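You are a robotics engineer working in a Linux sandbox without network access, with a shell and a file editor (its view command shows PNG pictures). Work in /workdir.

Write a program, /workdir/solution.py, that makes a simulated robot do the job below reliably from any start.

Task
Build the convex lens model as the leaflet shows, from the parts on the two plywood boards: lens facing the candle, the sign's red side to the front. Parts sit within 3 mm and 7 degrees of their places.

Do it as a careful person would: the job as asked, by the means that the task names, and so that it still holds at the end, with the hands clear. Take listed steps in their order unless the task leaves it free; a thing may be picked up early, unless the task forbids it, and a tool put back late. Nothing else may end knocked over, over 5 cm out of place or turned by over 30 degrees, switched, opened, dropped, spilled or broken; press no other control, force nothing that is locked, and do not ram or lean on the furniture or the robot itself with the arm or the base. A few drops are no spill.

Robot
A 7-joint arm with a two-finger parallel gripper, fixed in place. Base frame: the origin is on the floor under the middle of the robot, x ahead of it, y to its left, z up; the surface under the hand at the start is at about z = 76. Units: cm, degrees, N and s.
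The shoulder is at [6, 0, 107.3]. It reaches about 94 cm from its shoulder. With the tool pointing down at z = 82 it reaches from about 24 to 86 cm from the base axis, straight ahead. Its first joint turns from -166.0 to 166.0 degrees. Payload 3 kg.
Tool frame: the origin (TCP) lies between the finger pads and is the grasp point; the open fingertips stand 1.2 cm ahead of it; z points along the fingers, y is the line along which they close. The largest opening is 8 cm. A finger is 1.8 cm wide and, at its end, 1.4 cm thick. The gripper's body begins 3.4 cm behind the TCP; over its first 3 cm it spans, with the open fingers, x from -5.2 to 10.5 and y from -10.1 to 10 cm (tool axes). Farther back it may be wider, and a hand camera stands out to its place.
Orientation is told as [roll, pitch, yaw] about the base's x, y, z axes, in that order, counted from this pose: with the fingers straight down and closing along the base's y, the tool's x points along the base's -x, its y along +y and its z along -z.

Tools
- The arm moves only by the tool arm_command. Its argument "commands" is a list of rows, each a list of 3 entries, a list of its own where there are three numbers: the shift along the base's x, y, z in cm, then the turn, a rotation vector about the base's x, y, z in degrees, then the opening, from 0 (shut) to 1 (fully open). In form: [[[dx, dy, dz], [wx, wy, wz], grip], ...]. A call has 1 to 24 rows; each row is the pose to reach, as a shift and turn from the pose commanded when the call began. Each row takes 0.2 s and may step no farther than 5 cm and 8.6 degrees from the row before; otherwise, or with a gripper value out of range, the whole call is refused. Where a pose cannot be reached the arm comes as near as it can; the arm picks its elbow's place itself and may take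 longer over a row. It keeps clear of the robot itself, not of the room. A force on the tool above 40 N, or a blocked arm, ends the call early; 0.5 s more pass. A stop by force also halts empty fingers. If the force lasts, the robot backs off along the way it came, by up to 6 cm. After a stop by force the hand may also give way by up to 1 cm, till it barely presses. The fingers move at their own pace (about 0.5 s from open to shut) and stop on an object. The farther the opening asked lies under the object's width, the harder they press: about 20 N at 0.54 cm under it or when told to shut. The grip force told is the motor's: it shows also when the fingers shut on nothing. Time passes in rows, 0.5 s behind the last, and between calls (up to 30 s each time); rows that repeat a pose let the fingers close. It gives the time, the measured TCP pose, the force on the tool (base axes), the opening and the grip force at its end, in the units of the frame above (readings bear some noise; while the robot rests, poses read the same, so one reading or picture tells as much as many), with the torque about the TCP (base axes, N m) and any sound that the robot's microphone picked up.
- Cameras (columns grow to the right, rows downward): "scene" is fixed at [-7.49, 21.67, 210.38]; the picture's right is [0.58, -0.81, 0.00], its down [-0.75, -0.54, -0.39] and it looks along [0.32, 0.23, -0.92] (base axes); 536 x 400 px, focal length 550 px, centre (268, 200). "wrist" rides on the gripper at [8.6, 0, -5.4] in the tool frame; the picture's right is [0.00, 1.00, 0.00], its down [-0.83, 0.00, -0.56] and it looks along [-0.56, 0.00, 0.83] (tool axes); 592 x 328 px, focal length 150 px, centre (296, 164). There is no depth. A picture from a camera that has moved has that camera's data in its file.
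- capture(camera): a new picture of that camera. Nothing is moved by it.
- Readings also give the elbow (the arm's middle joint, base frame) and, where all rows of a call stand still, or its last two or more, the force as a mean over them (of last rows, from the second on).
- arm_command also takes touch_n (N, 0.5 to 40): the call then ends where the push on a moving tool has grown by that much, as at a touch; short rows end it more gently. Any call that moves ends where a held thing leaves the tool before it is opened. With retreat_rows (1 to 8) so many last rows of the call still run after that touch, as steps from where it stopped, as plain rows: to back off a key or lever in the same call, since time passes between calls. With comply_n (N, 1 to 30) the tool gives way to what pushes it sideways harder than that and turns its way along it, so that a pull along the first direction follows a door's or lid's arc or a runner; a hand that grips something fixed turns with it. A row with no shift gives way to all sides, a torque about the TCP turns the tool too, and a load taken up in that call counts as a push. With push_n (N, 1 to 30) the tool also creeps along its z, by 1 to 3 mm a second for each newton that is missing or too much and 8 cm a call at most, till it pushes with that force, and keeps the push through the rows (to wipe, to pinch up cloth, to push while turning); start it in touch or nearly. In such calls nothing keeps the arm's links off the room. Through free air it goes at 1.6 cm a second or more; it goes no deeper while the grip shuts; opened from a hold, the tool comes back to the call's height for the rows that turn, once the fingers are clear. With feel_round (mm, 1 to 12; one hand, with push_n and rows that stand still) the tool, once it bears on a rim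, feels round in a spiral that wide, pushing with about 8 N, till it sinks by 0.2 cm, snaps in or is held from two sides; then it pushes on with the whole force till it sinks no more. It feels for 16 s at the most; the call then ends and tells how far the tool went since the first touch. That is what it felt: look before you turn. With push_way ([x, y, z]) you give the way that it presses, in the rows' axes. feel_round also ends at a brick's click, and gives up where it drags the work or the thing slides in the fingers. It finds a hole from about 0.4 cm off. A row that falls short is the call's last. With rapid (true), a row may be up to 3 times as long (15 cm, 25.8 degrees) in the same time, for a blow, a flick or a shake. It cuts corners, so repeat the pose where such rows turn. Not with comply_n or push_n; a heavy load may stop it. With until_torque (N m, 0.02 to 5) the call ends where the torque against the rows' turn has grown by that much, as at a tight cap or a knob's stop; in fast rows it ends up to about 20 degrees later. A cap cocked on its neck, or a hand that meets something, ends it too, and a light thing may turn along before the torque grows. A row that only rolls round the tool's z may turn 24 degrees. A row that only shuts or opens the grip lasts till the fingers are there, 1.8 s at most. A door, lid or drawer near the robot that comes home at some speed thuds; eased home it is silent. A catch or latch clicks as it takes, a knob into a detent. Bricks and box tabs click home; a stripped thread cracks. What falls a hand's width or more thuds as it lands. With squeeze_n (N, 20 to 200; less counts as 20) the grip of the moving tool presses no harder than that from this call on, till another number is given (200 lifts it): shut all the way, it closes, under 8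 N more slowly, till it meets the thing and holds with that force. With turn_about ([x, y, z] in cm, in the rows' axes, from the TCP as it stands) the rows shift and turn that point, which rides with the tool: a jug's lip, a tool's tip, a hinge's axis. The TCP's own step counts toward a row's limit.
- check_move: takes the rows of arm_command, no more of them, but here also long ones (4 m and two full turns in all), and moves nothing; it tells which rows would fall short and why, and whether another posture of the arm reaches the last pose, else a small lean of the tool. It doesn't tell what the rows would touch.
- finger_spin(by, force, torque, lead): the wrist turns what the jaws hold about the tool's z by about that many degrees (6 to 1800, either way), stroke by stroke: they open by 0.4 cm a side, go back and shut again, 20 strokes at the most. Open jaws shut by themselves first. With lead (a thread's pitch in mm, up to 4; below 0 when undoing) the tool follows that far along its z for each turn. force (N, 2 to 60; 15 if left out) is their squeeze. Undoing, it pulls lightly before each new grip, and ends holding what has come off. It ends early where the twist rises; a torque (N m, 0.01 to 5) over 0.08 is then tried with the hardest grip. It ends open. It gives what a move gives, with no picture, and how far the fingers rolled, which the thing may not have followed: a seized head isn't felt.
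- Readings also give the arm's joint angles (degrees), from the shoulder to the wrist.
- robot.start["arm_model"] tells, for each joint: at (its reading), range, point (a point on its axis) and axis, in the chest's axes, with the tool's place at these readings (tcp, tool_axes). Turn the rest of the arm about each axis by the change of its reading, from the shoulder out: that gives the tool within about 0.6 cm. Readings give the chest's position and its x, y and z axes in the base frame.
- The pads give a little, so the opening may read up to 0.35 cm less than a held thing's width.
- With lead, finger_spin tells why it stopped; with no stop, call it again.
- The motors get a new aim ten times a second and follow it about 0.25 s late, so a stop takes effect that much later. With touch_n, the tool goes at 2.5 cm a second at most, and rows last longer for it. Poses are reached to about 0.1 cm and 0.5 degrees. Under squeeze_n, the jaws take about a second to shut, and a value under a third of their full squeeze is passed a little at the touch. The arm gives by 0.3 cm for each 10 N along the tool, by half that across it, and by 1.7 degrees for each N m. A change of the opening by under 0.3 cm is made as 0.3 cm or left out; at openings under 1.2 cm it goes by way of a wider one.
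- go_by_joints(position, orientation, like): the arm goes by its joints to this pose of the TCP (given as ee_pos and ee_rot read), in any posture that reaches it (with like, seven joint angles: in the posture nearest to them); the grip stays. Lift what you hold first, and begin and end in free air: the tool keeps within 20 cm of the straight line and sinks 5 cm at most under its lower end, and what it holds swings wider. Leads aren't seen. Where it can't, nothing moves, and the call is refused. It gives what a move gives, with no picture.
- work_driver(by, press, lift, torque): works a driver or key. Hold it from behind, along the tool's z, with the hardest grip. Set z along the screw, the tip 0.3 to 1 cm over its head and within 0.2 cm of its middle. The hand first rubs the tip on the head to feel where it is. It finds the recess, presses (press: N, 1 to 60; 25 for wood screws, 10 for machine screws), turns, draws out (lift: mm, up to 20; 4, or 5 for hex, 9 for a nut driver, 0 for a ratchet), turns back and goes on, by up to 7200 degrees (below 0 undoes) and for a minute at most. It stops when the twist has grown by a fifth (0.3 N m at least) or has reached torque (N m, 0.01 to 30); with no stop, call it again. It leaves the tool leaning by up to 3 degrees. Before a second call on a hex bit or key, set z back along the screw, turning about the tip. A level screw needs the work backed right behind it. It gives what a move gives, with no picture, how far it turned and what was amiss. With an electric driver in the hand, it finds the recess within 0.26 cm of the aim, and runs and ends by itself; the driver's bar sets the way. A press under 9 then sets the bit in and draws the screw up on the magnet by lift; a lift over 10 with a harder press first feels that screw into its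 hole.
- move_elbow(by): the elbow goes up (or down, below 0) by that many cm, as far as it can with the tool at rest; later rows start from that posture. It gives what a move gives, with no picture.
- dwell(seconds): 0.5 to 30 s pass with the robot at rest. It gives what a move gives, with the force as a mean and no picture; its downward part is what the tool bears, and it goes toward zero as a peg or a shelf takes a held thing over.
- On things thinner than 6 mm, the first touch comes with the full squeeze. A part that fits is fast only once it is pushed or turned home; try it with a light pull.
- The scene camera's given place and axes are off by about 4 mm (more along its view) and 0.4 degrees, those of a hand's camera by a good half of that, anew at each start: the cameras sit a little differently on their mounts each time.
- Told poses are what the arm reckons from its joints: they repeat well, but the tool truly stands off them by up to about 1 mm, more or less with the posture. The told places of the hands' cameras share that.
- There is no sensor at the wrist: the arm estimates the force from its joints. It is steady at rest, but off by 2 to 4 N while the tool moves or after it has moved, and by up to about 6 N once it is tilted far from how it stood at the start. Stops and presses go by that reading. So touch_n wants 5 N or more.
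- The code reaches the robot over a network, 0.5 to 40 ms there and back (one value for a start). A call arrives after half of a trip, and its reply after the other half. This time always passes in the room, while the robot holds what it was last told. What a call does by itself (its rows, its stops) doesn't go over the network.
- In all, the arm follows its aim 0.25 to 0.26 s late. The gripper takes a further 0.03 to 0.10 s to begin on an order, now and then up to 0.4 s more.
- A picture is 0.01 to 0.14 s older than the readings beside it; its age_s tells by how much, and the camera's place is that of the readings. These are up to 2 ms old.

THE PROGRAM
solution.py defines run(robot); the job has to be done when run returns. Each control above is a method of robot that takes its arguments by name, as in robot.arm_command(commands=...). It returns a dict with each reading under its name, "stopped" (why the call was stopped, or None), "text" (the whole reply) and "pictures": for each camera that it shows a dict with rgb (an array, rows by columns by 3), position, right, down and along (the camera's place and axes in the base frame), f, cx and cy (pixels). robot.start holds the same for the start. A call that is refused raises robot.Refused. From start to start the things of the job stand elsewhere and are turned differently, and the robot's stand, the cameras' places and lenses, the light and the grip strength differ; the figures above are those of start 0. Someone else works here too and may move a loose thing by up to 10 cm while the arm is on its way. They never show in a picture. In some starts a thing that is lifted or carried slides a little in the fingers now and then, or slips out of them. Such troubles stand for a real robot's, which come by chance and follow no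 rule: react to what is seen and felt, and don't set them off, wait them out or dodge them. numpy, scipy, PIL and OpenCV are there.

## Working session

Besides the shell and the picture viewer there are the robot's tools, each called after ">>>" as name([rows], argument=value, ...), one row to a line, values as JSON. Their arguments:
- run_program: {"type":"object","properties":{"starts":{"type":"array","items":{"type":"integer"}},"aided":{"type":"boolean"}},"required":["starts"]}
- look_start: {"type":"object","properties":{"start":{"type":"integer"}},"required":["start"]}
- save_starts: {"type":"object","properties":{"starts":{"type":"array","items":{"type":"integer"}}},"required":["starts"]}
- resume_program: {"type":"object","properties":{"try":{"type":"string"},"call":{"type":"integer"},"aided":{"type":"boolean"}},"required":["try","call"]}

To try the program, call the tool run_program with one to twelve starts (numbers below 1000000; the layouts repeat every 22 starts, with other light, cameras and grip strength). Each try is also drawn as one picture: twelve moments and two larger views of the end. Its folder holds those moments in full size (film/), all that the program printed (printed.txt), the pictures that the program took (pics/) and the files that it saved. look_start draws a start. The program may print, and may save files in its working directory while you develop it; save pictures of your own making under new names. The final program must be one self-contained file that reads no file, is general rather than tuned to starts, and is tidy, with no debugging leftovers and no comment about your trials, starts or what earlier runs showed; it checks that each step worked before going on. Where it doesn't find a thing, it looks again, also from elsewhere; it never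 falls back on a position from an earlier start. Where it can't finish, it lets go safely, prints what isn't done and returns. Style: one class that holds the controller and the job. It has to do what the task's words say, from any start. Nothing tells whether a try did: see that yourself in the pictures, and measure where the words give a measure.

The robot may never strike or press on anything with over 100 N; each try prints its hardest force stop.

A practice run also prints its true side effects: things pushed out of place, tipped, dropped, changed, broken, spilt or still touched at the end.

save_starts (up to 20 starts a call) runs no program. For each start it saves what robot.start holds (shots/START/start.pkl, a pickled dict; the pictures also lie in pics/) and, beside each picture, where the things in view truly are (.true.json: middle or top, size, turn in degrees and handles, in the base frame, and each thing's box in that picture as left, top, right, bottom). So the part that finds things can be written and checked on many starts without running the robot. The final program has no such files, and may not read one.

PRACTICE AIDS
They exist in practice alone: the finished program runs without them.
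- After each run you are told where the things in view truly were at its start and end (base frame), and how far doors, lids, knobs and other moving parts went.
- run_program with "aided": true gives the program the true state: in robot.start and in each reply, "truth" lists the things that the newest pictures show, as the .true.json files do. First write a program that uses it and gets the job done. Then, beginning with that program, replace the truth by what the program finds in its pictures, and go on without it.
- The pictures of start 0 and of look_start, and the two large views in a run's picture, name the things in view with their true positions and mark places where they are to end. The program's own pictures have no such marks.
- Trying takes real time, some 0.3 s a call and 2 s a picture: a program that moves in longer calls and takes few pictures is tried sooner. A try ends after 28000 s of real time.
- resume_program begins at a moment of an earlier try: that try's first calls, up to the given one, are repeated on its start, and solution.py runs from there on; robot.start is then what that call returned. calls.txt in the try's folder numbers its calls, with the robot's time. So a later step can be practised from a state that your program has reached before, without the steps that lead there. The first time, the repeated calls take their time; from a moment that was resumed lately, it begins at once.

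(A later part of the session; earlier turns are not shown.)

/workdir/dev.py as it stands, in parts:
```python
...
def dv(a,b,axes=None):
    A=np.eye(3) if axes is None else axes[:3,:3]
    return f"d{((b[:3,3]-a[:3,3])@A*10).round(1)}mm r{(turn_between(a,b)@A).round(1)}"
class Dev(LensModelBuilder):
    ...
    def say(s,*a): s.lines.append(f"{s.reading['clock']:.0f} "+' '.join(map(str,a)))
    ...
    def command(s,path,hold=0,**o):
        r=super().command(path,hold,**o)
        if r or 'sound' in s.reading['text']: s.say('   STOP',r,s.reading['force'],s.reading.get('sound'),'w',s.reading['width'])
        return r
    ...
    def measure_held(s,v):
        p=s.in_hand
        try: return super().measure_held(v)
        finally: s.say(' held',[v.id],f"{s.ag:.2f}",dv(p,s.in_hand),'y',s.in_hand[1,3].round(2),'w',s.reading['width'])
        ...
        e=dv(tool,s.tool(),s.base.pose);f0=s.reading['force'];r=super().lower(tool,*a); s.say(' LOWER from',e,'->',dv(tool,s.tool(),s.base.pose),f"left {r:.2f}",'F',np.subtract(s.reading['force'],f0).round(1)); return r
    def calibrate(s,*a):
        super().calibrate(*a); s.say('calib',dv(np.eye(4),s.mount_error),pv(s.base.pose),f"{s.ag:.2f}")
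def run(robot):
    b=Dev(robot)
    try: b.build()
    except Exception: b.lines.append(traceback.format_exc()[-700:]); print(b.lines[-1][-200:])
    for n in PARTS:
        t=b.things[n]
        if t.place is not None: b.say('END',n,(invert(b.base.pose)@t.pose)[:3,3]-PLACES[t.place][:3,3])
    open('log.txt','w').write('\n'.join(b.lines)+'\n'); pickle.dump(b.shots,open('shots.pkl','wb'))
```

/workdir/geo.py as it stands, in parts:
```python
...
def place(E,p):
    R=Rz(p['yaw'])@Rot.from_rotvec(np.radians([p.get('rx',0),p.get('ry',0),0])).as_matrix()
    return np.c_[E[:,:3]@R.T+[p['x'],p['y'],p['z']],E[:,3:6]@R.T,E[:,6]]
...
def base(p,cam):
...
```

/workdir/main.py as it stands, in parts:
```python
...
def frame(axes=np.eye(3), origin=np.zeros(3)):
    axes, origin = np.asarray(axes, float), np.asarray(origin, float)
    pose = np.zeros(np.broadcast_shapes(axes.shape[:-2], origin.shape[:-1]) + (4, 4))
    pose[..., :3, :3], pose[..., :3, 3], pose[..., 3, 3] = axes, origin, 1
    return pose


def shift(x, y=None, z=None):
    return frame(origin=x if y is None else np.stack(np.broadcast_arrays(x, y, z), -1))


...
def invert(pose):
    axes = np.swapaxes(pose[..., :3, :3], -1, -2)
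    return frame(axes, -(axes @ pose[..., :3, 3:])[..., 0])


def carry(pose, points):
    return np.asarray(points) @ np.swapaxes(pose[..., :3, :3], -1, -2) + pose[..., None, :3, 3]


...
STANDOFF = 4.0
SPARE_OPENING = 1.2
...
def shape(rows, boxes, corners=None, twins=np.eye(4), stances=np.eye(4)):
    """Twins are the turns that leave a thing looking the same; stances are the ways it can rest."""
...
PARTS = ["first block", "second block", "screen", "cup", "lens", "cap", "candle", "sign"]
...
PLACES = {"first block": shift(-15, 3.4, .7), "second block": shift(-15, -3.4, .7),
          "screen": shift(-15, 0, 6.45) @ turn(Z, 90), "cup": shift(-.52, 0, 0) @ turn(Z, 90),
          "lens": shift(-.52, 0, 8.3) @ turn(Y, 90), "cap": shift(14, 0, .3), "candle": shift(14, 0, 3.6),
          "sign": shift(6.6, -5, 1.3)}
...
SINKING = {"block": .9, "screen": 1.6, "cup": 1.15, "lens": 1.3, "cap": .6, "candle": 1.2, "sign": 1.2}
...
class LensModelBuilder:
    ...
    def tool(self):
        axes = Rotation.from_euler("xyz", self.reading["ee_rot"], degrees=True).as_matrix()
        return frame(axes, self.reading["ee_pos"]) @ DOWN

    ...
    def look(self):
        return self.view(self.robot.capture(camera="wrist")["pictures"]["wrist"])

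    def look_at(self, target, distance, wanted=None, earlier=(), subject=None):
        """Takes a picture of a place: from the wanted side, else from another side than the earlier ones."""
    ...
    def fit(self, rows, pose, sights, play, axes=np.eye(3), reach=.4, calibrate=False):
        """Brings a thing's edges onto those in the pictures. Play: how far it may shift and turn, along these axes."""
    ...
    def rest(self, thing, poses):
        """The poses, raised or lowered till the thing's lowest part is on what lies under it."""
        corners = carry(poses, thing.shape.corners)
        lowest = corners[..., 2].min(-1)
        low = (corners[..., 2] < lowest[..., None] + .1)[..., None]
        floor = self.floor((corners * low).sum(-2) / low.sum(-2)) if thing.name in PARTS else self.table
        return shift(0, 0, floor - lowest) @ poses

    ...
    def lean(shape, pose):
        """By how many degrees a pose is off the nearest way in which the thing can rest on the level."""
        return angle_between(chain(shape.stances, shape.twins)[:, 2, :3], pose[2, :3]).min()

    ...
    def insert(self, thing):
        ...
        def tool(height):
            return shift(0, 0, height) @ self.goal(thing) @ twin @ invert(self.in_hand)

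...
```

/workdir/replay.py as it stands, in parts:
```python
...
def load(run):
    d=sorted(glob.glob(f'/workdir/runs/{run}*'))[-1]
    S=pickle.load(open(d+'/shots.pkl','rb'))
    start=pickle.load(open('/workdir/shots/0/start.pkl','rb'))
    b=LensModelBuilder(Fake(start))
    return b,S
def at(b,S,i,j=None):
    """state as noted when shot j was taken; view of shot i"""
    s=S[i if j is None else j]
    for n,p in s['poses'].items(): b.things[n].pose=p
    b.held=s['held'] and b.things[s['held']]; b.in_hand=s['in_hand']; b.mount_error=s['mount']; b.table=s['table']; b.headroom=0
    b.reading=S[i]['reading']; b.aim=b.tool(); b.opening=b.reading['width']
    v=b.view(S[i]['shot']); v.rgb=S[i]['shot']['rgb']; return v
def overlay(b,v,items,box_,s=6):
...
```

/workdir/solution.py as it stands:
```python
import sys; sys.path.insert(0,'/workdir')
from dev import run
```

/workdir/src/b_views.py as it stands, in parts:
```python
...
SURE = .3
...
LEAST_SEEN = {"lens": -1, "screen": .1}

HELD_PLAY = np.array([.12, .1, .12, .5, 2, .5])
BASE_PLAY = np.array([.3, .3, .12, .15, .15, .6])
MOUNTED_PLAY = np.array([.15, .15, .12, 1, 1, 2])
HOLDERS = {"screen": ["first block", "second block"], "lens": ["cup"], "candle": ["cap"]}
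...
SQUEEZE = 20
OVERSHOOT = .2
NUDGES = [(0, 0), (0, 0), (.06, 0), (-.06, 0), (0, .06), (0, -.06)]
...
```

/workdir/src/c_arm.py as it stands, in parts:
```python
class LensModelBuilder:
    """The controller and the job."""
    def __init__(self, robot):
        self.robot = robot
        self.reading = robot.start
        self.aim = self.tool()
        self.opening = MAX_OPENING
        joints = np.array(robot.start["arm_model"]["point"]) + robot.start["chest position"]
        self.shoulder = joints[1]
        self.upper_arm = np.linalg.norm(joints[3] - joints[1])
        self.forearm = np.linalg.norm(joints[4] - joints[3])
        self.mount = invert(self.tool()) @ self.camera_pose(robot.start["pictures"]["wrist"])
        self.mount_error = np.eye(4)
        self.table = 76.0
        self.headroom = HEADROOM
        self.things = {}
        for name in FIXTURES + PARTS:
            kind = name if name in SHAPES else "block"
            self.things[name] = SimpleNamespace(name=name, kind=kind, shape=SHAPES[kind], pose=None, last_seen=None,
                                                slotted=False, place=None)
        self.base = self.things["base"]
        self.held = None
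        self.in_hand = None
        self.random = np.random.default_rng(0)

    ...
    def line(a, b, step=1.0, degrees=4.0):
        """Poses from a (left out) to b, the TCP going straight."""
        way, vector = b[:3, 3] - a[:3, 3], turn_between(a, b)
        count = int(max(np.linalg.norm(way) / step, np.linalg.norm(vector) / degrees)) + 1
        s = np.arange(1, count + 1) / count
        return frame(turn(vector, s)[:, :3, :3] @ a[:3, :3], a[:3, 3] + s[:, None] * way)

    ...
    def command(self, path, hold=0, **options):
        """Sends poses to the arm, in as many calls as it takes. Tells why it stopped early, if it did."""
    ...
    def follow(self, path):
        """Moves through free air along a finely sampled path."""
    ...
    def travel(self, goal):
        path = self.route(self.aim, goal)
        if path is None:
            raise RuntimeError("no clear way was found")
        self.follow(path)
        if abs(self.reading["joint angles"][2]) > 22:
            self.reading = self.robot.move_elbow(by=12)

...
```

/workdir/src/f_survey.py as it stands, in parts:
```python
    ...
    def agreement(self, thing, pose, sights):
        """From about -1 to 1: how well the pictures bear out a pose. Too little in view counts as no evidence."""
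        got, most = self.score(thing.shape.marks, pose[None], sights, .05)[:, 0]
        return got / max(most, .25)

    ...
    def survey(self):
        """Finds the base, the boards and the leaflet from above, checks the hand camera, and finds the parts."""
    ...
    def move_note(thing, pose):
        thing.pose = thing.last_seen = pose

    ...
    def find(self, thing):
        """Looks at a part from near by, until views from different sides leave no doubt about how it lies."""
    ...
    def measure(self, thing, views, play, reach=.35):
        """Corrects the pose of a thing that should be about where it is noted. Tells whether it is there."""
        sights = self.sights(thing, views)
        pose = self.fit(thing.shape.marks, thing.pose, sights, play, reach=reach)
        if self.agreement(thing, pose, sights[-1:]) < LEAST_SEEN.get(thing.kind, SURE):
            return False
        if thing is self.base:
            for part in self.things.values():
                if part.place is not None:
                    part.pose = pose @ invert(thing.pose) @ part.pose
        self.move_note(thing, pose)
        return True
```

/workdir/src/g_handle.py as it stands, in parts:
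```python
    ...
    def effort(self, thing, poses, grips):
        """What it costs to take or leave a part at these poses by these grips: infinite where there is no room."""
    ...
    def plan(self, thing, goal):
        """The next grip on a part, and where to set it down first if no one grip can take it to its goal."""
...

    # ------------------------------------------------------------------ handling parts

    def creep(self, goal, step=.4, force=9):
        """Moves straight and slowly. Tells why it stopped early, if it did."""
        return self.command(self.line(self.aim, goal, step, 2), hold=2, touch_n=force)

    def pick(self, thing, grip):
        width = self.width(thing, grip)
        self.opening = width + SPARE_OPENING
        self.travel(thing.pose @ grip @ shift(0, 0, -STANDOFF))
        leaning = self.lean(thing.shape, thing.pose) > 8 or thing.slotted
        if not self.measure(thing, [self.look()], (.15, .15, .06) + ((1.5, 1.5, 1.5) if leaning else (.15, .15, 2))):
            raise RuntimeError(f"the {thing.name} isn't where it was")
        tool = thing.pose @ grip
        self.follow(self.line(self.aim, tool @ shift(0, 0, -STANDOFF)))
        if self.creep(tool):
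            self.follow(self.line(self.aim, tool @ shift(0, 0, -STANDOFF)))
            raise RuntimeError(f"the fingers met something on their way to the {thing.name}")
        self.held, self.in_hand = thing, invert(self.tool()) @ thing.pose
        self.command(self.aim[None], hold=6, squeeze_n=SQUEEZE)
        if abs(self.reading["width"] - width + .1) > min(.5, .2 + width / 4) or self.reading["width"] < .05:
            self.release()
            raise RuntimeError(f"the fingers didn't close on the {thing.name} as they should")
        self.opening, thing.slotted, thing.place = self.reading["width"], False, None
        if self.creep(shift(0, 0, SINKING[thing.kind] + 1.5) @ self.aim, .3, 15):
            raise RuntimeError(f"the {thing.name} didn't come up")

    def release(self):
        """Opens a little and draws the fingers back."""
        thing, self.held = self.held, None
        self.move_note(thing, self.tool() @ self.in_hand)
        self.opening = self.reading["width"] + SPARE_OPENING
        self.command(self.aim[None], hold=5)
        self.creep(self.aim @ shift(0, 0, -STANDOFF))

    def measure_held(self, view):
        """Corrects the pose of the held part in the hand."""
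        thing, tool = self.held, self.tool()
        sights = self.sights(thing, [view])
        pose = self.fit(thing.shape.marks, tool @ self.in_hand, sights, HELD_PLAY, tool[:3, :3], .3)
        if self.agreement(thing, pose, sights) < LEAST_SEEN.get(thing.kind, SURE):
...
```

View /workdir/v/a.png

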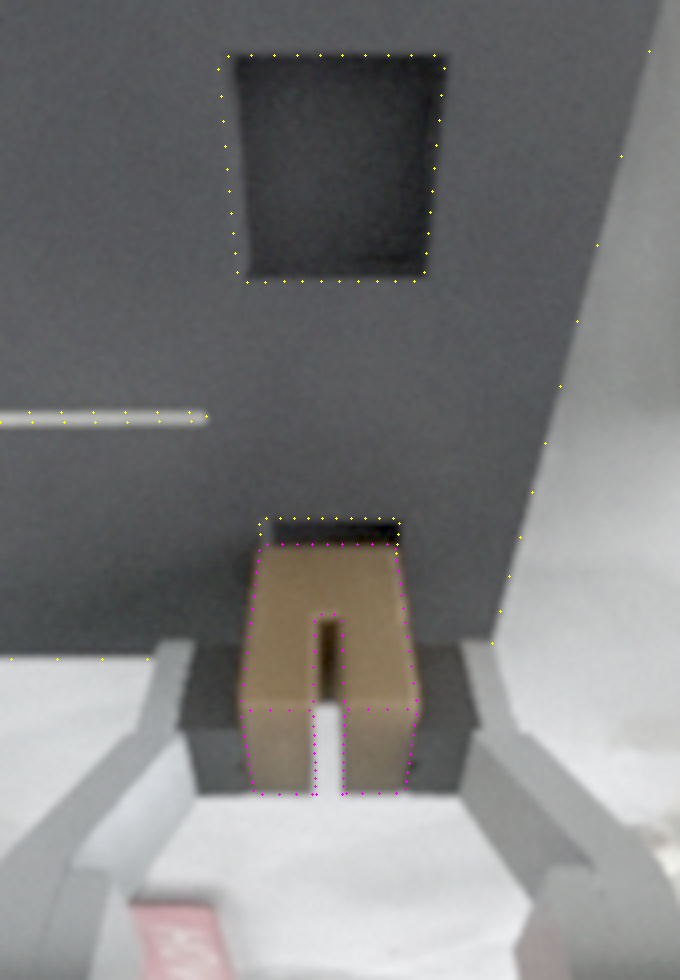

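```bash
cd /workdir; ls -la --time-style=full-iso runs/011_start5 | head; ls -la --time-style=full-iso runs/011_start5/pics | head -5; sed -n 28,44p runs/011_start5/calls.txt
cat > exp.py <<'E'
import sys; sys.path.insert(0,'/workdir')
from dev import *
def restore(robot,run,i):
    import glob
    S=pickle.load(open(sorted(glob.glob(f'/workdir/runs/{run}*'))[-1]+'/shots.pkl','rb')); s=S[i]
    class F: start=pickle.load(open('/workdir/shots/0/start.pkl','rb'))
    b=Dev(F); b.robot=robot; b.reading=robot.start if 'ee_pos' in robot.start else s['reading']
    for n,p in s['poses'].items(): b.things[n].pose=b.things[n].last_seen=p
    b.held=s['held'] and b.things[s['held']]; b.in_hand=s['in_hand']; b.mount_error=s['mount']; b.table=s['table']; b.headroom=0
    b.aim=b.tool(); b.opening=b.reading['width']
    return b
def run(robot):
    b=restore(robot,'011_start5',16)
    print(robot.start['text'])
    t0=b.tool()
    r=robot.arm_command(commands=[[[0,0,0],[0,0,0],0]]*2,push_n=8,feel_round=4,push_way=[0,0,-1])
    print(r['text']); b.reading=r; print(dv(t0,b.tool(),b.base.pose))
    b.look()
    pickle.dump(b.shots,open('shots.pkl','wb'))
E
echo "import sys; sys.path.insert(0,'/workdir')
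from exp import run" > solution.py
```

```text
total 16244
drwxr-xr-x  4 agent agent     4096 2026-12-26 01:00:07.722735373 +0000 .
drwxr-xr-x 22 agent agent     4096 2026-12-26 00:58:32.626732433 +0000 ..
-rw-r--r--  1 agent agent     1672 1970-01-01 00:00:00.000000000 +0000 calls.txt
drwxr-xr-x  2 agent agent     4096 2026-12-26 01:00:07.714735373 +0000 film
-rw-r--r--  1 agent agent  1400065 1970-01-01 00:00:00.000000000 +0000 film.png
-rw-r--r--  1 agent agent     5298 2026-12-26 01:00:01.450394574 +0000 log.txt
drwxr-xr-x  2 agent agent     4096 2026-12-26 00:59:59.562731309 +0000 pics
-rw-r--r--  1 agent agent      201 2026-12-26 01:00:01.446735179 +0000 printed.txt
-rw-r--r--  1 agent agent 15194056 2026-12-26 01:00:01.450735179 +0000 shots.pkl
total 6580
drwxr-xr-x 2 agent agent   4096 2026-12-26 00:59:59.562731309 +0000 .
drwxr-xr-x 4 agent agent   4096 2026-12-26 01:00:07.722735373 +0000 ..
-rw-r--r-- 1 agent agent    195 1970-01-01 00:00:00.000000000 +0000 000_scene.json
-rw-r--r-- 1 agent agent 291051 1970-01-01 00:00:00.000000000 +0000 000_scene.png
28 94.5 s arm_command
29 94.5 s capture
30 101.0 s arm_command
31 101.0 s capture
32 102.5 s arm_command
33 105.4 s arm_command
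34 107.7 s arm_command
35 110.4 s arm_command
36 115.7 s arm_command
37 116.7 s move_elbow
38 116.7 s capture
39 118.2 s arm_command
40 118.2 s capture
41 119.8 s arm_command
42 121.9 s arm_command
43 122.8 s arm_command
44 124.1 s arm_command
```

>>> resume_program(try="011_start5", call=43)

```text
start 5: the program ran to its end; ended at 128 s after 2 calls; force stops 0; side effects: lm foot1 is still touched; picture: runs/012_start5/film.png
truly, at the start (base frame, cm): lens model base middle [29.9, 62.5, 77.8], turned -48.0 degrees; slotted block middle [-6.2, 76.0, 79.2], turned -4.0 degrees; slotted block middle [6.1, 72.8, 79.2], turned -166.0 degrees; white screen board middle [6.5, 84.0, 82.1], turned -40.0 degrees; red title sign middle [3.0, 79.9, 78.9], turned -40.0 degrees; slit paper cup middle [56.5, 32.9, 81.4], turned -38.0 degrees; round glass lens middle [42.4, 30.8, 78.9], turned -140.0 degrees; green bottle cap middle [37.9, 32.2, 78.5], turned 5.0 degrees; yellow candle middle [47.6, 23.5, 80.0], turned 130.0 degrees; lens parts board middle [48.3, 30.5, 76.8], turned -50.0 degrees
truly, at the end (base frame, cm): lens model base middle [29.9, 62.5, 77.8], turned -48.0 degrees; slotted block middle [-6.2, 76.0, 79.2], turned -4.0 degrees; slotted block middle [22.4, 75.9, 79.1], turned 133.0 degrees; white screen board middle [6.5, 84.0, 82.1], turned -40.0 degrees; red title sign middle [3.0, 79.9, 78.9], turned -40.0 degrees; slit paper cup middle [56.5, 32.9, 81.4], turned -38.0 degrees; round glass lens middle [42.4, 30.8, 78.9], turned -140.0 degrees; green bottle cap middle [37.9, 32.2, 78.5], turned 5.0 degrees; yellow candle middle [47.6, 23.5, 80.0], turned 130.0 degrees; screen parts board middle [2.7, 79.5, 76.8],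 turned -40.0 degrees; candle middle [27.5, 96.9, 80.4], turned -25.0 degrees; lighter trigger middle [5.1, 99.3, 77.0], slid to -0.0 (shut 0.0, open 0.8); gas lighter middle [6.4, 98.6, 77.0], turned -45.0 degrees; candle snuffer middle [11.6, 105.6, 77.4], turned -41.0 degrees; steel dish middle [24.0, 111.7, 77.1], turned -45.0 degrees; card sign middle [59.2, 93.4, 76.4], turned -45.0 degrees
truly, parts that move: lighter trigger slides from 0 (shut) to 8 (open) mm: -0 at the start, -0 to -0 on the way, -0 at the end
clock: 122.8
ee_pos: [22.58, 76.05, 81.14]
ee_rot: [0.1, -1.9, 41.3]
force: [-0.5, -0.9, 2.4]
mean force: [-0.64, -0.98, 2.51]
wrist_torque: [-0.02, 0.13, -0.03]
width: 2.38
grasp_force: 18.8
joint angles: [86.5, 62.3, -14.3, 61.0, 13.8, 56.6, 31.2]
elbow: [9.9, 31.5, 114.9]
joints allow a turn about the tool's z of: [100.0, -260.0]
chest position: [0.01, -0.02, 107.3]
chest axes: [[1.0, 0.0, 0.0], [0.0, 1.0, 0.0], [0.0, 0.0, 1.0]]
clock: 128.0
ee_pos: [22.5, 75.95, 80.24]
ee_rot: [0.0, -1.6, 43.2]
force: [-1.0, 0.5, 2.0]
mean force: [-0.73, -2.45, 8.55]
wrist_torque: [-0.11, -0.06, -0.15]
width: 2.38
grasp_force: 19.3
joint angles: [86.0, 63.0, -13.3, 60.8, 13.2, 56.2, 29.4]
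elbow: [10.09, 31.61, 114.49]
joints allow a turn about the tool's z of: [100.0, -260.0]
the tool went since the first touch: [-0.07, -0.15, -0.87]
chest position: [0.01, -0.02, 107.3]
chest axes: [[1.0, 0.0, 0.0], [0.0, 1.0, 0.0], [0.0, 0.0, 1.0]]
stopped in row 2: it sank and bears again, or is held from two sides; the commanded pose is now the measured one
d[ 0.2 -1.2 -9. ]mm r[-0.3 -0.1  1.9]
```

```bash
cd /workdir
python - <<'E'
import re
s=open('src/g_handle.py').read()
head=s[:s.index("    # ------------------------------------------------------------------ handling parts")]
tail='''    # ------------------------------------------------------------------ handling parts

    def creep(self, goal, step=.4, force=9):
        """Moves straight and slowly. Tells why it stopped early, if it did."""
        return self.command(self.line(self.aim, goal, step, 2), hold=2, touch_n=force)

    def pick(self, thing, grip):
        width = self.width(thing, grip)
        self.opening = width + SPARE_OPENING
        self.travel(thing.pose @ grip @ shift(0, 0, -STANDOFF))
        play = PROPPED_PLAY if self.lean(thing.shape, thing.pose) > 8 or thing.slotted else LEVEL_PLAY
        noted, views = thing.pose, [self.look()]
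        if not self.measure(thing, views, play):
            raise RuntimeError(f"the {thing.name} isn't where it was")
        tool = thing.pose @ grip
        self.follow(self.line(self.aim, tool @ shift(0, 0, -STANDOFF)))
        met = self.creep(tool)
        thing.pose = noted
        if met or not self.measure(thing, views + [self.look()], play):
            self.draw_back()
            raise RuntimeError(f"the fingers didn't get round the {thing.name}")
        self.held, self.in_hand = thing, invert(self.tool()) @ thing.pose
        self.command(self.aim[None], hold=6, squeeze_n=SQUEEZE)
        if abs(self.reading["width"] - width + .1) > min(.5, .2 + width / 4) or self.reading["width"] < .05:
            self.release()
            raise RuntimeError(f"the fingers didn't close on the {thing.name} as they should")
        self.opening, thing.slotted, thing.seated = self.reading["width"], False, False
        self.gripped = self.in_hand
        if self.creep(shift(0, 0, SINKING[thing.kind] + 1.5) @ self.aim, .3, 15):
            raise RuntimeError(f"the {thing.name} didn't come up")
        self.measure_held(self.look())

    def draw_back(self):
        self.creep(self.aim @ shift(0, 0, -STANDOFF))

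    def release(self):
        """Opens a little and draws the fingers back."""
        thing, self.held = self.held, None
        self.move_note(thing, self.tool() @ self.in_hand)
        self.opening = self.reading["width"] + SPARE_OPENING
        self.command(self.aim[None], hold=5)
        self.draw_back()

    def measure_held(self, view):
        """Corrects the pose of the held part in the hand."""
        thing, tool = self.held, self.tool()
        sights = self.sights(thing, [view])
        pose = self.fit(thing.shape.marks, tool @ self.gripped, sights, HELD_PLAY, tool[:3, :3], .3)
        if self.agreement(thing, pose, sights) < LEAST_SEEN.get(thing.kind, SURE):
            raise RuntimeError(f"the {thing.name} isn't in the hand as it should be")
        self.in_hand = invert(tool) @ pose

    def lower(self, tool):
        """Lowers the held part till it bears. Gives how far above the aimed-at pose it stays."""
        self.creep(shift(0, 0, -OVERSHOOT) @ tool, .1, 7)
        return self.tool()[2, 3] - tool[2, 3]

    def ease(self):
        """Takes the arm's push off a part that bears on something."""
        self.command((shift(0, 0, self.tool()[2, 3] - self.aim[2, 3]) @ self.aim)[None], hold=1)

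    def feel(self, tool):
        """Lets a part that bears on the rim of its pocket feel its way in. Gives how far above its place it stays."""
        self.command(self.aim[None], hold=1, push_n=8, push_way=[0, 0, -1], feel_round=4)
        self.aim = self.tool()
        left = self.aim[2, 3] - tool[2, 3]
        self.creep(frame(tool[:3, :3], self.aim[:3, 3]))
        return left

    def set_down(self, thing, pose):
        self.travel(shift(0, 0, 1.5) @ pose @ invert(self.in_hand))
        self.measure_held(self.look())
        self.lower(self.rest(thing, self.tool() @ self.in_hand) @ invert(self.in_hand))
        self.ease()
        self.release()

    def goal(self, thing):
        """Where a part goes, given how the parts that hold it have come to stand."""
        holders = [self.things[name] for name in HOLDERS.get(thing.name, ())]
        offsets = [holder.pose[:3, 3] - (self.base.pose @ holder.place)[:3, 3] for holder in holders]
        return shift(np.mean(offsets or [np.zeros(3)], 0) * (1, 1, 0)) @ self.base.pose @ thing.place

    def insert(self, thing):
        sinking = SINKING[thing.kind]
        twin = thing.shape.twins[self.effort(thing, self.goal(thing) @ thing.shape.twins, invert(self.in_hand)).argmin()]

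        def tool(height):
            return shift(0, 0, height) @ self.goal(thing) @ twin @ invert(self.in_hand)

        self.travel(tool(sinking + 1.5))
        for nudge in NUDGES:
            aside = shift(self.base.pose[:3, :2] @ nudge)
            for height in (sinking + .5, sinking + .3):
                view = self.look()
                self.measure_held(view)
                if not self.measure(self.base, [view], BASE_PLAY):
                    raise RuntimeError("the base isn't where it was")
                for name in HOLDERS.get(thing.name, ()):
                    self.measure(self.things[name], [view], MOUNTED_PLAY)
                self.creep(aside @ tool(height))
            left = self.lower(aside @ tool(0))
            if left > .4 * sinking and thing.kind in FELT_IN:
                left = self.feel(tool(0))
            if left < .4 * sinking:
                self.ease()
                self.release()
                return
            self.creep(shift(0, 0, .8) @ self.aim)
        raise RuntimeError(f"the {thing.name} doesn't go into its place")

    def inspect(self, thing):
        views = []
        for _ in range(2):
            views.append(self.look_at(carry(thing.pose, thing.shape.corners).mean(0), 9 + .6 * thing.shape.size,
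                                      earlier=views, subject=thing))
        self.measure(self.base, views, BASE_PLAY)
        self.measure(thing, views, MOUNTED_PLAY)

    def install(self, thing):
        for _ in range(4):
            self.find(thing)
            grip, station = self.plan(thing, self.goal(thing))
            self.pick(thing, grip)
            if station is not None:
                self.set_down(thing, station)
                continue
            self.insert(thing)
            thing.seated = True
            self.inspect(thing)
            return

    def build(self):
        self.survey()
        for name in PARTS:
            self.install(self.things[name])


def run(robot):
    LensModelBuilder(robot).build()
'''
open('src/g_handle.py','w').write(head+tail)
s=open('src/c_arm.py').read()
s=s.replace("slotted=False, place=None)","slotted=False, seated=False, place=PLACES.get(name))").replace("        self.in_hand = None\n","        self.in_hand = self.gripped = None\n")
open('src/c_arm.py','w').write(s)
s=open('src/f_survey.py').read()
s=s.replace("if part.place is not None:","if part.seated:")
open('src/f_survey.py','w').write(s)
s=open('src/b_views.py').read()
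s=s.replace("HELD_PLAY = np.array([.12, .1, .12, .5, 2, .5])","""HELD_PLAY = np.array([.04, .15, .03, 1, .4, 1.5])
LEVEL_PLAY = np.array([.15, .15, .04, .15, .15, 2])
PROPPED_PLAY = np.array([.15, .15, .04, 1.5, 1.5, 1.5])
FELT_IN = ["block", "cap", "sign"]""")
open('src/b_views.py','w').write(s)
s=open('dev.py').read()
s=s.replace("if t.place is not None: b.say('END',n,(invert(b.base.pose)@t.pose)[:3,3]-PLACES[t.place][:3,3])","if t.seated: b.say('END',n,(invert(b.base.pose)@t.pose)[:3,3]-t.place[:3,3],'lean',b.lean(t.shape,t.pose).round(1))")
s=s.replace("    def calibrate(s,*a):","""    def feel(s,tool):
        r=super().feel(tool); s.say(' FEEL ->',dv(tool,s.tool(),s.base.pose),f"left {r:.2f}"); return r
    def calibrate(s,*a):""")
s=s.replace("s.say('   STOP',r,","s.say('   STOP',(r or '')[:70],")
s=s.replace("p=s.in_hand\n        try","p=s.gripped\n        try")
open('dev.py','w').write(s)
E
./build.sh; python -c "import dev"; echo "import sys; sys.path.insert(0,'/workdir')
from dev import run" > solution.py
```

```text
(no output)
```

>>> run_program(starts=[5,9])

```text
start 5: the program ran to its end; ended at 442 s after 203 calls; force stops 0; side effects: none; picture: runs/013_start5/film.png
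truly, at the start (base frame, cm): lens model base middle [29.9, 62.5, 77.8], turned -48.0 degrees; slotted block middle [-6.2, 76.0, 79.2], turned -4.0 degrees; slotted block middle [6.1, 72.8, 79.2], turned -166.0 degrees; white screen board middle [6.5, 84.0, 82.1], turned -40.0 degrees; red title sign middle [3.0, 79.9, 78.9], turned -40.0 degrees; slit paper cup middle [56.5, 32.9, 81.4], turned -38.0 degrees; round glass lens middle [42.4, 30.8, 78.9], turned -140.0 degrees; green bottle cap middle [37.9, 32.2, 78.5], turned 5.0 degrees; yellow candle middle [47.6, 23.5, 80.0], turned 130.0 degrees; lens parts board middle [48.3, 30.5, 76.8], turned -50.0 degrees
truly, at the end (base frame, cm): lens model base middle [30.3, 61.8, 77.8], turned -47.0 degrees; slotted block middle [17.7, 70.6, 79.1], turned -47.0 degrees; slotted block middle [22.6, 75.2, 79.1], turned 133.0 degrees; white screen board middle [9.1, 86.3, 82.7], turned -31.0 degrees; red title sign middle [6.1, 81.4, 78.9], turned -30.0 degrees; slit paper cup middle [56.5, 32.9, 81.4], turned -38.0 degrees; round glass lens middle [42.4, 30.8, 78.9], turned -140.0 degrees; green bottle cap middle [37.9, 32.2, 78.5], turned 5.0 degrees; yellow candle middle [47.6, 23.5, 80.0], turned 130.0 degrees; screen parts board middle [5.8, 80.9, 76.8], turned -30.0 degrees; lens parts board middle [48.3, 30.5, 76.8], turned -50.0 degrees
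truly, parts that move: lighter trigger slides from 0 (shut) to 8 (open) mm: -0 at the start, -0 to -0 on the way, -0 at the end; matchbox tray slides from 0 (shut) to 98 (open) mm: 0 at the start, 0 to 0 on the way, 0 at the end
1288, in install
    self.find(thing)
    ~~~~~~~~~^^^^^^^
  File "/workdir/main.py", line 1059, in find
    raise RuntimeError(f"the {thing.name} wasn't found")
RuntimeError: the screen wasn't found

start 9: the program ran to its end; ended at 292 s after 136 calls; force stops 0; side effects: none; picture: runs/013_start9/film.png
truly, at the start (base frame, cm): lens model base middle [42.3, 53.5, 77.8], turned -46.0 degrees; slotted block middle [13.4, 82.4, 79.2], turned -73.0 degrees; slotted block middle [17.4, 67.3, 79.2], turned -41.0 degrees; white screen board middle [24.0, 82.2, 82.1], turned -53.0 degrees; red title sign middle [19.7, 79.0, 78.9], turned -53.0 degrees; slit paper cup middle [74.3, 27.0, 81.4], turned -80.0 degrees; round glass lens middle [58.8, 28.8, 78.9], turned -132.0 degrees; green bottle cap middle [55.4, 30.8, 78.5], turned 65.0 degrees; yellow candle middle [65.1, 22.3, 80.0], turned 138.0 degrees; lens parts board middle [64.7, 29.4, 76.8], turned -42.0 degrees
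truly, at the end (base frame, cm): lens model base middle [42.3, 53.5, 77.8], turned -46.0 degrees; slotted block middle [29.3, 61.9, 79.1], turned -46.0 degrees; slotted block middle [34.2, 66.7, 79.1], turned -46.0 degrees; white screen board middle [31.6, 64.4, 84.8], turned -136.0 degrees; red title sign middle [19.7, 79.0, 78.9], turned -53.0 degrees; slit paper cup middle [74.4, 27.0, 81.4], turned -81.0 degrees; round glass lens middle [58.8, 28.8, 78.9], turned -132.0 degrees; green bottle cap middle [55.4, 30.8, 78.5], turned 65.0 degrees; yellow candle middle [65.1, 22.3, 80.0], turned 138.0 degrees; lens parts board middle [64.7, 29.4, 76.8], turned -42.0 degrees; lens model leaflet middle [76.4, 54.0, 90.8], turned -44.0 degrees; base board middle [84.2, 61.7, 76.8], turned -45.0 degrees
truly, parts that move: lighter trigger slides from 0 (shut) to 8 (open) mm: -0 at the start, -0 to -0 on the way, -0 at the end
^
  File "/workdir/main.py", line 1193, in pick
    raise RuntimeError(f"the fingers didn't close on the {thing.name} as they should")
RuntimeError: the fingers didn't close on the cup as they should
```

```bash
cd /workdir; cat runs/013_start5/log.txt | tail -n +10
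```

```text
70  locate second block [9, 10] 21 [-6.21 76.21 79.2 ] h175.5 t0.0 ['1.49/3.28', '1.03/2.64']
86  locate first block [11] 12 [ 6.07 72.89 79.21] h14.2 t0.0 ['0.78/1.52', '0.56/1.09']
94  locate first block [11, 12] 2.5 [ 6.08 72.84 79.23] h14.3 t0.0 ['1.69/2.97', '1.27/2.33']
94 PLAN first block [ 6.08 72.84 79.23] h14.3 t0.0 tool tilt 0.0 grip [0.  0.  1.1] station None
100  measure first block [13] True 0.65 d[-0.5  0.2  0.1]mm r[ 0.  -0.   0.2]
104  measure first block [13, 14] True 0.59 d[-0.6  0.1  0.1]mm r[ 0.  -0.  -0.4]
110  held [15] 0.57 d[-0.   0.5 -0.1]mm r[ 0.7  0.  -0.7] y 0.02 w 2.38
110  picked w 2.38 17.8
115  held [16] 0.68 d[-0.1  0.4 -0.2]mm r[ 0.4  0.  -0.5] y 0.02 w 2.38
115  measure base [16] True 0.80 d[ 0.2 -1.1  0.4]mm r[-0.1  0.  -0. ]
117  held [17] 0.64 d[ 0.1  0.2 -0. ]mm r[ 0.4 -0.1 -0.5] y -0.0 w 2.38
117  measure base [17] True 0.77 d[ 0.1  0.1 -0. ]mm r[-0. -0. -0.]
122  LOWER from d[-0.6  0.  12.1]mm r[ 0.1  0.1 -0.1] -> d[-0.1  0.3 -0.3]mm r[ 0.1  0.1 -0.1] left -0.03 F [-1.4  0.9  2.8]
137  measure base [18, 19] True 0.75 d[ 0.5 -0.  -0.7]mm r[ 0.  -0.   0.1]
137  measure first block [18, 19] True 0.61 d[-1.3 -0.5  1. ]mm r[ 0.4 -0.1 -1. ]
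141  locate second block [20] 12 [-6.16 76.17 79.26] h176.6 t0.0 ['0.93/1.27', '0.75/0.93']
144  locate second block [20, 21] 2.5 [-6.13 76.17 79.3 ] h176.3 t0.0 ['1.68/2.88', '1.16/2.23']
144 PLAN second block [-6.13 76.17 79.3 ] h176.3 t0.0 tool tilt 0.0 grip [0.  0.  1.1] station None
150  measure second block [22] True 0.74 d[ 0.1 -0.3 -0. ]mm r[ 0.  -0.   0.2]
154  measure second block [22, 23] True 0.80 d[ 0.3 -0.5 -0. ]mm r[ 0.  -0.   0.6]
159  held [24] 0.72 d[-0.1 -0.4 -0.1]mm r[-0.1  0.1 -0.1] y -0.05 w 2.38
159  picked w 2.38 18.4
163  held [25] 0.68 d[ 0.1 -0.1 -0.1]mm r[-0.1  0.2  0.1] y -0.02 w 2.38
163  measure base [25] True 0.95 d[-0.7  0.6  0.1]mm r[-0. -0. -0.]
165  held [26] 0.66 d[-0.1 -0.4 -0.2]mm r[-0.1  0.1  0.2] y -0.05 w 2.38
165  measure base [26] True 0.94 d[-0.3  0.1  0.3]mm r[-0. -0. -0.]
169    STOP stopped in row 10: the force on the tool changed by as much as was ask [-2.4, -0.9, 0.7] None w 2.38
169  LOWER from d[ 0.   0.1 12.5]mm r[-0.  -0.2 -0.3] -> d[ 0.5 -0.1  8.4]mm r[-0.  -0.1 -0.1] left 0.84 F [-1.2  0.4 -2.4]
186    STOP stopped in row 3: the force on the tool changed by as much as was aske [0.7, -0.4, 1.6] None w 2.38
186  FEEL -> d[ 8.  -4.4 -0.8]mm r[ 0.1  0.  -0.2] left -0.08
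198  measure base [27, 28] True 0.35 d[ 1.8 -2.  -0.1]mm r[0.  0.  0.5]
198  measure second block [27, 28] True 0.37 d[-0.7  1.6  1.4]mm r[ 0.1 -0.4  0.8]
200  measure screen [29] False 0.04 d[0. 0. 0.]mm r[0. 0. 0.]
200  locate screen [29] 12 None []
207  locate screen [30, 31] 28 [ 6.62 84.01 83.4 ] h139.8 t0.1 ['0.75/2.09', '0.26/2.31']
210  locate screen [32] 12 None []
217  locate screen [33, 34] 28 None []
231  locate screen [35, 36] 28 None []
240  locate screen [37, 38] 28 None []
252  locate screen [39, 40] 28 [24.93 37.56 81.76] h136.8 t0.0 ['0.33/1.10', '0.32/0.84']
256  locate screen [41] 12 None []
263  locate screen [42, 43] 28 [ 7.5  55.12 81.78] h134.2 t0.0 ['0.58/1.36', '0.46/1.88']
269  locate screen [44] 12 None []
277  locate screen [45, 46] 28 None []
288  locate screen [47, 48] 28 None []
298  locate screen [49, 50] 28 [ 8.14 85.32 83.34] h147.4 t0.1 ['0.57/1.99', '0.45/1.04']
304  locate screen [51] 12 None []
311  locate screen [52, 53] 28 None []
326  locate screen [54, 55] 28 None []
337  locate screen [56, 57] 28 None []
349  locate screen [58, 59] 28 [26.94 35.75 81.77] h136.4 t0.0 ['0.35/1.42', '-0.01/1.62']
353  locate screen [60] 12 None []
360  locate screen [61, 62] 28 [ 9.88 52.63 81.77] h136.1 t0.0 ['0.62/1.41', '0.60/1.86']
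365  locate screen [63] 12 None []
374  locate screen [64, 65] 28 None []
382  locate screen [66, 67] 28 None []
389  locate screen [68, 69] 28 None []
400  locate screen [70, 71] 28 [31.75 51.3  84.18] h131.4 t0.0 ['0.51/0.87', '0.23/1.75']
404  locate screen [72] 12 None []
411  locate screen [73, 74] 28 None []
419  locate screen [75, 76] 28 None []
433  locate screen [77, 78] 28 [ 0.82 61.55 81.76] h134.7 t0.2 ['0.58/1.17', '0.48/1.26']
438  locate screen [79] 12 [ 7.55 54.85 81.77] h134.8 t0.1 ['0.60/1.14', '0.56/1.07']
442  locate screen [79, 80] 2.5 None []
442  locate screen [80] 12 None []
Traceback (most recent call last):
  File "/workdir/dev.py", line 43, in run
    try: b.build()
         ~~~~~~~^^
  File "/workdir/main.py", line 1302, in build
    self.install(self.things[name])
    ~~~~~~~~~~~~^^^^^^^^^^^^^^^^^^^
  File "/workdir/main.py", line 1288, in install
    self.find(thing)
    ~~~~~~~~~^^^^^^^
  File "/workdir/main.py", line 1059, in find
    raise RuntimeError(f"the {thing.name} wasn't found")
RuntimeError: the screen wasn't found

442 END first block [-0.13 -0.03  0.07] lean 0.5
442 END second block [ 0.73 -0.28  0.07] lean 0.4
```

```bash
cd /workdir; cat runs/013_start9/log.txt | tail -n +11 | head -70
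```

```text
85  locate first block [11] 12 [17.31 67.35 79.06] h137.7 t0.0 ['0.95/1.46', '0.81/1.12']
90  locate first block [11, 12] 2.5 [17.33 67.26 79.15] h139.3 t0.0 ['1.98/2.81', '1.49/2.17']
90 PLAN first block [17.33 67.26 79.15] h139.3 t0.0 tool tilt 0.0 grip [0.  0.  1.1] station None
94  measure first block [13] True 0.75 d[-0.2  0.2  0.1]mm r[-0. -0. -0.]
99  measure first block [13, 14] True 0.72 d[0.1 0.2 0.3]mm r[-0. -0. -0.]
104  held [15] 0.74 d[-0.3 -0.2 -0.2]mm r[-0.1  0.1  0.1] y -0.02 w 2.38
104  picked w 2.38 16.5
107  held [16] 0.74 d[ 0.  -0.4 -0.2]mm r[ 0.   0.2 -0. ] y -0.03 w 2.38
107  measure base [16] True 0.96 d[-0.8  0.4  0.1]mm r[ 0.1 -0.1  0. ]
109  held [17] 0.77 d[-0.   0.1 -0.2]mm r[-0.   0.2  0.1] y 0.01 w 2.38
109  measure base [17] True 0.98 d[ 0.  -0.3  0.4]mm r[ 0.1 -0.  -0. ]
114  LOWER from d[ 0.1 -0.2 12.5]mm r[0.1 0.1 0.1] -> d[0.8 0.1 0.9]mm r[ 0.2  0.  -0. ] left 0.09 F [ 3.6 -2.7  4.6]
126  measure base [18, 19] True 0.80 d[0.5 0.3 0.5]mm r[ 0.1 -0.1 -0. ]
126  measure first block [18, 19] True 0.73 d[-1.2  0.3 -0.5]mm r[-0.  -0.5  0.5]
129  locate second block [20] 12 [13.32 82.42 79.07] h107.5 t0.0 ['1.12/1.62', '0.73/1.31']
133  locate second block [20, 21] 2.5 [13.34 82.41 79.1 ] h107.6 t0.0 ['2.00/3.12', '1.39/2.46']
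133 PLAN second block [13.34 82.41 79.1 ] h107.6 t0.0 tool tilt 40.0 grip [0.  0.5 0.7] station [34.16 57.47 79.99] h30.0 t0.0
140  measure second block [22] True 0.42 d[-0.3  0.2  0. ]mm r[-0.  -0.  -0.3]
145  measure second block [22, 23] True 0.44 d[-0.3  0.1  0. ]mm r[ 0.  -0.  -0.4]
151  held [24] 0.63 d[ 0.1  0.4 -0. ]mm r[-0.2  0.1  0.2] y 0.02 w 2.38
151  picked w 2.38 17.2
156  held [25] 0.70 d[ 0.1 -0.1 -0.1]mm r[ 0.1  0.1 -0.2] y -0.04 w 2.38
160  LOWER from d[ 0.1 -0.  14.9]mm r[0. 0. 0.] -> d[ 0.3  0.7 -0. ]mm r[-0.  -0.1 -0.1] left -0.00 F [-1.1 -0.3  4.2]
169  locate second block [26] 12 [34.3  57.39 80.05] h30.7 t0.0 ['1.18/1.50', '0.95/1.15']
172  locate second block [26, 27] 2.5 [34.34 57.43 79.99] h30.6 t0.0 ['2.32/3.14', '1.66/2.46']
172 PLAN second block [34.34 57.43 79.99] h30.6 t0.0 tool tilt 0.0 grip [0.  0.  1.1] station None
178  measure second block [28] True 0.75 d[-0.1 -0.6  0.1]mm r[-0.   0.   0.1]
183  measure second block [28, 29] True 0.84 d[-0.5 -0.8  0.3]mm r[-0. -0. -0.]
188  held [30] 0.80 d[ 0.4 -0.8  0.3]mm r[ 0.1  0.2 -0.3] y -0.04 w 2.38
188  picked w 2.38 17.2
193  held [31] 0.75 d[ 0.5 -0.7  0.4]mm r[-0.   0.1 -0. ] y -0.04 w 2.38
193  measure base [31] True 0.93 d[-0.5  0.6 -0.6]mm r[-0.1 -0.   0. ]
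194  held [32] 0.74 d[ 0.3 -0.7  0.2]mm r[ 0.1  0.1 -0.2] y -0.03 w 2.38
194  measure base [32] True 0.92 d[-0.3  0.   0.2]mm r[-0.1 -0.   0. ]
198    STOP stopped in row 7: the force on the tool changed by as much as was aske [-1.7, 0.9, 1.1] None w 2.38
198  LOWER from d[ 0.1  0.3 12. ]mm r[ 0.1  0.2 -0. ] -> d[0.7 0.2 9. ]mm r[ 0.1  0.2 -0. ] left 0.90 F [-2.1 -0.1  0.9]
200    STOP stopped in row 2: it sank and bears again, or is held from two sides;  [-1.2, 3.1, 3.3] None w 2.38
201  FEEL -> d[ 0.7 -0.7  1.4]mm r[ 0.1  0.2 -0. ] left 0.14
211  measure base [33, 34] True 0.72 d[ 0.9 -0.2  0.5]mm r[-0. -0. -0.]
211  measure second block [33, 34] True 0.70 d[-1.1  0.5 -0.6]mm r[0.  0.1 0.2]
213  measure screen [35] True 0.24 d[-0.3 -0.8  0.2]mm r[-0.3  0.5  0.3]
218  measure screen [35, 36] True 0.16 d[ 0.1 -0.1  0. ]mm r[-0.2  0.2  0.2]
218 PLAN screen [23.98 82.21 82.01] h-52.7 t0.7 tool tilt 21.0 grip [ 0.2 -0.   5.1] station None
225  measure screen [37] True 0.43 d[ 0.   0.2 -0. ]mm r[ 0.3 -0.1 -0.9]
230  measure screen [37, 38] True 0.21 d[ 0.   0.2 -0. ]mm r[ 0.1 -0.1 -0.9]
236  held [39] 0.91 d[-0.  -0.6 -0.1]mm r[ 0.3  0.  -0.2] y -0.06 w 0.27
236  picked w 0.27 21.9
241  held [40] 0.59 d[ 0.  -0.5 -0. ]mm r[-0.2  0.1 -0.5] y -0.04 w 0.27
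241  measure base [40] True 0.84 d[ 1.4  0.1 -1.4]mm r[-0.   0.1 -0.2]
241  measure first block [40] True 0.47 d[-0.1 -0.1 -0. ]mm r[ 0.   0.1 -0. ]
241  measure second block [40] True 0.72 d[ 0.1 -0.5 -0.1]mm r[0.2 0.  0.3]
243  held [41] 0.61 d[ 0.  -0.5 -0. ]mm r[-0.3  0.1 -0.3] y -0.04 w 0.27
243  measure base [41] True 0.81 d[-0.1 -0.   0.1]mm r[-0.  -0.   0.1]
243  measure first block [41] True 0.33 d[-1.5 -0.1 -0.1]mm r[ 0.1  0.  -0.6]
243  measure second block [41] True 0.65 d[-1.4 -0.1  0.5]mm r[ 0.1 -0.2 -0.1]
249  LOWER from d[ 0.1 -0.2 19. ]mm r[0.  0.1 0. ] -> d[-0.5  0.1  1. ]mm r[0.3 0.1 0. ] left 0.10 F [-0.8  0.   4.4]
262  measure base [42, 43] True 0.84 d[-0.8 -0.8 -0.2]mm r[0.  0.1 0.2]
262  measure screen [42, 43] True 0.29 d[-0.3 -0.2 -0.3]mm r[-0.3 -0.6  1.1]
270  locate cup [44] 12 [74.37 27.11 77.49] h99.8 t0.1 ['0.38/0.61', '0.17/0.61']
274  locate cup [44, 45] 2.5 [74.33 27.05 77.53] h99.8 t0.1 ['0.86/1.23', '0.07/1.24']
274 PLAN cup [74.33 27.05 77.53] h99.8 t0.1 tool tilt 0.0 grip [0. 0. 7.] station None
279  measure cup [46] True 0.78 d[ 0.  -0.1 -0. ]mm r[-0.  -0.  -0.6]
284  measure cup [46, 47] True 0.72 d[ 0.3 -0.2  0.1]mm r[-0.1 -0.1 -0.5]
292  picked w 5.67 0.0
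Traceback (most recent call last):
  File "/workdir/dev.py", line 43, in run
    try: b.build()
         ~~~~~~~^^
  File "/workdir/main.py", line 1302, in build
    self.install(self.things[name])
```

View /workdir/runs/013_start9/film.png

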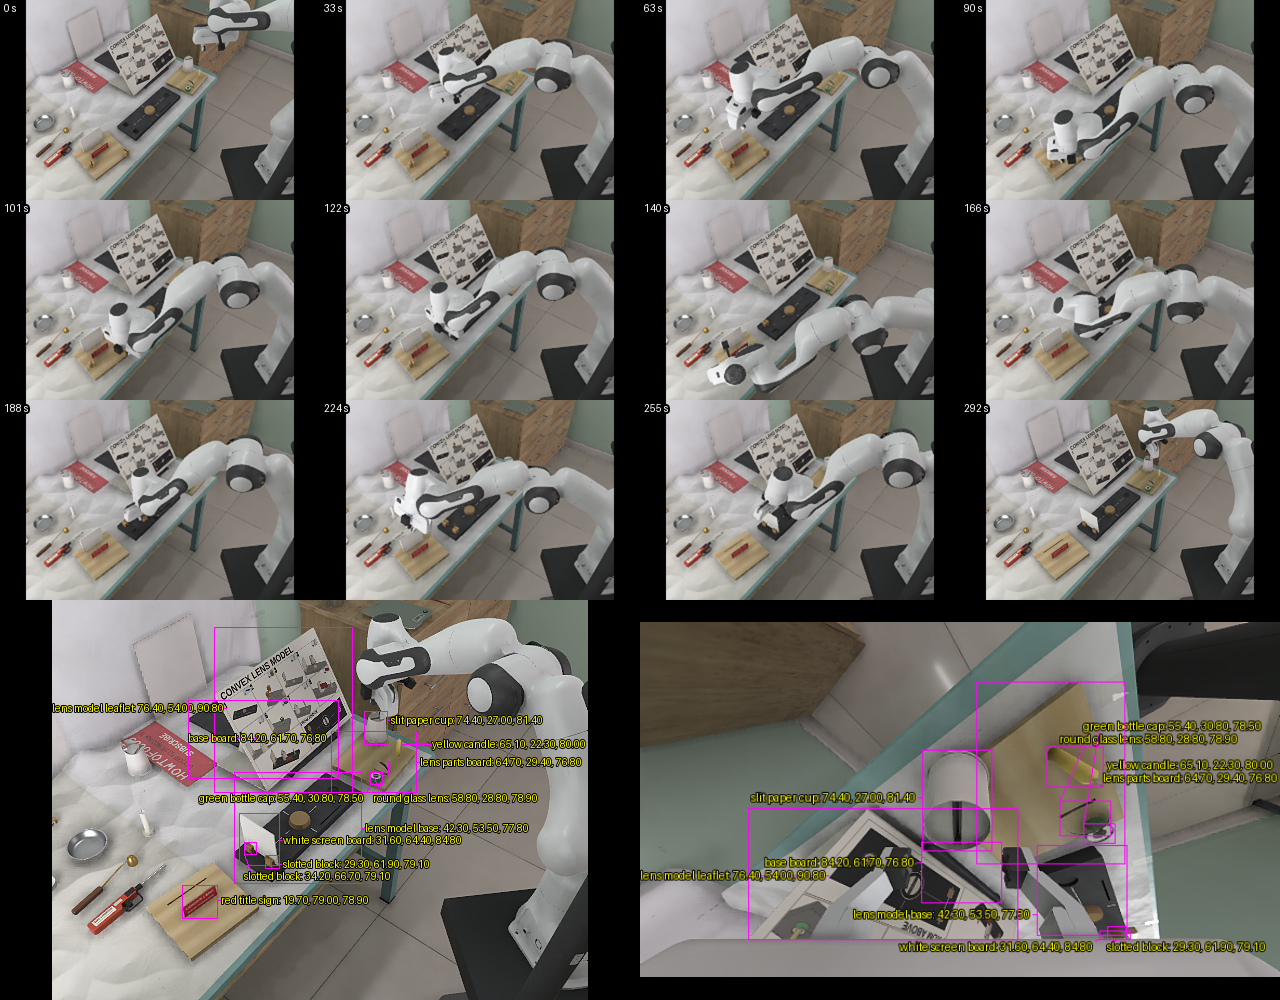

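```bash
cd /workdir; tail -8 runs/013_start9/calls.txt
python - <<'E'
s=open('exp.py').read()
s=s[:s.index('def run')]+'''def run(robot):
    b=restore(robot,'013_start9',47)
    print(robot.start['width'])
    for w in (5.5,5.15,4.8):
        r=robot.arm_command(commands=[[[0,0,0],[0,0,0],w/8]]*5)
        print(w,r['width'],r['grasp_force'],r['force']); b.reading=r
        b.look()
    r=robot.arm_command(commands=[[[0,0,.4*i],[0,0,0],w/8] for i in range(1,8)])
    print(w,r['width'],r['grasp_force'],r['force']); b.reading=r
    b.look()
    r=robot.arm_command(commands=[[[0,0,0],[0,0,0],w/8]]*5,squeeze_n=20)
    print(w,r['width'],r['grasp_force'],r['force']); b.reading=r
    pickle.dump(b.shots,open('shots.pkl','wb'))
'''
open('exp.py','w').write(s)
E
echo "import sys; sys.path.insert(0,'/workdir')
from exp import run" > solution.py
```

```text
129 279.2 s arm_command
130 279.2 s capture
131 280.7 s arm_command
132 283.6 s arm_command
133 283.6 s capture
134 286.9 s arm_command
135 288.8 s arm_command
136 291.7 s arm_command
```

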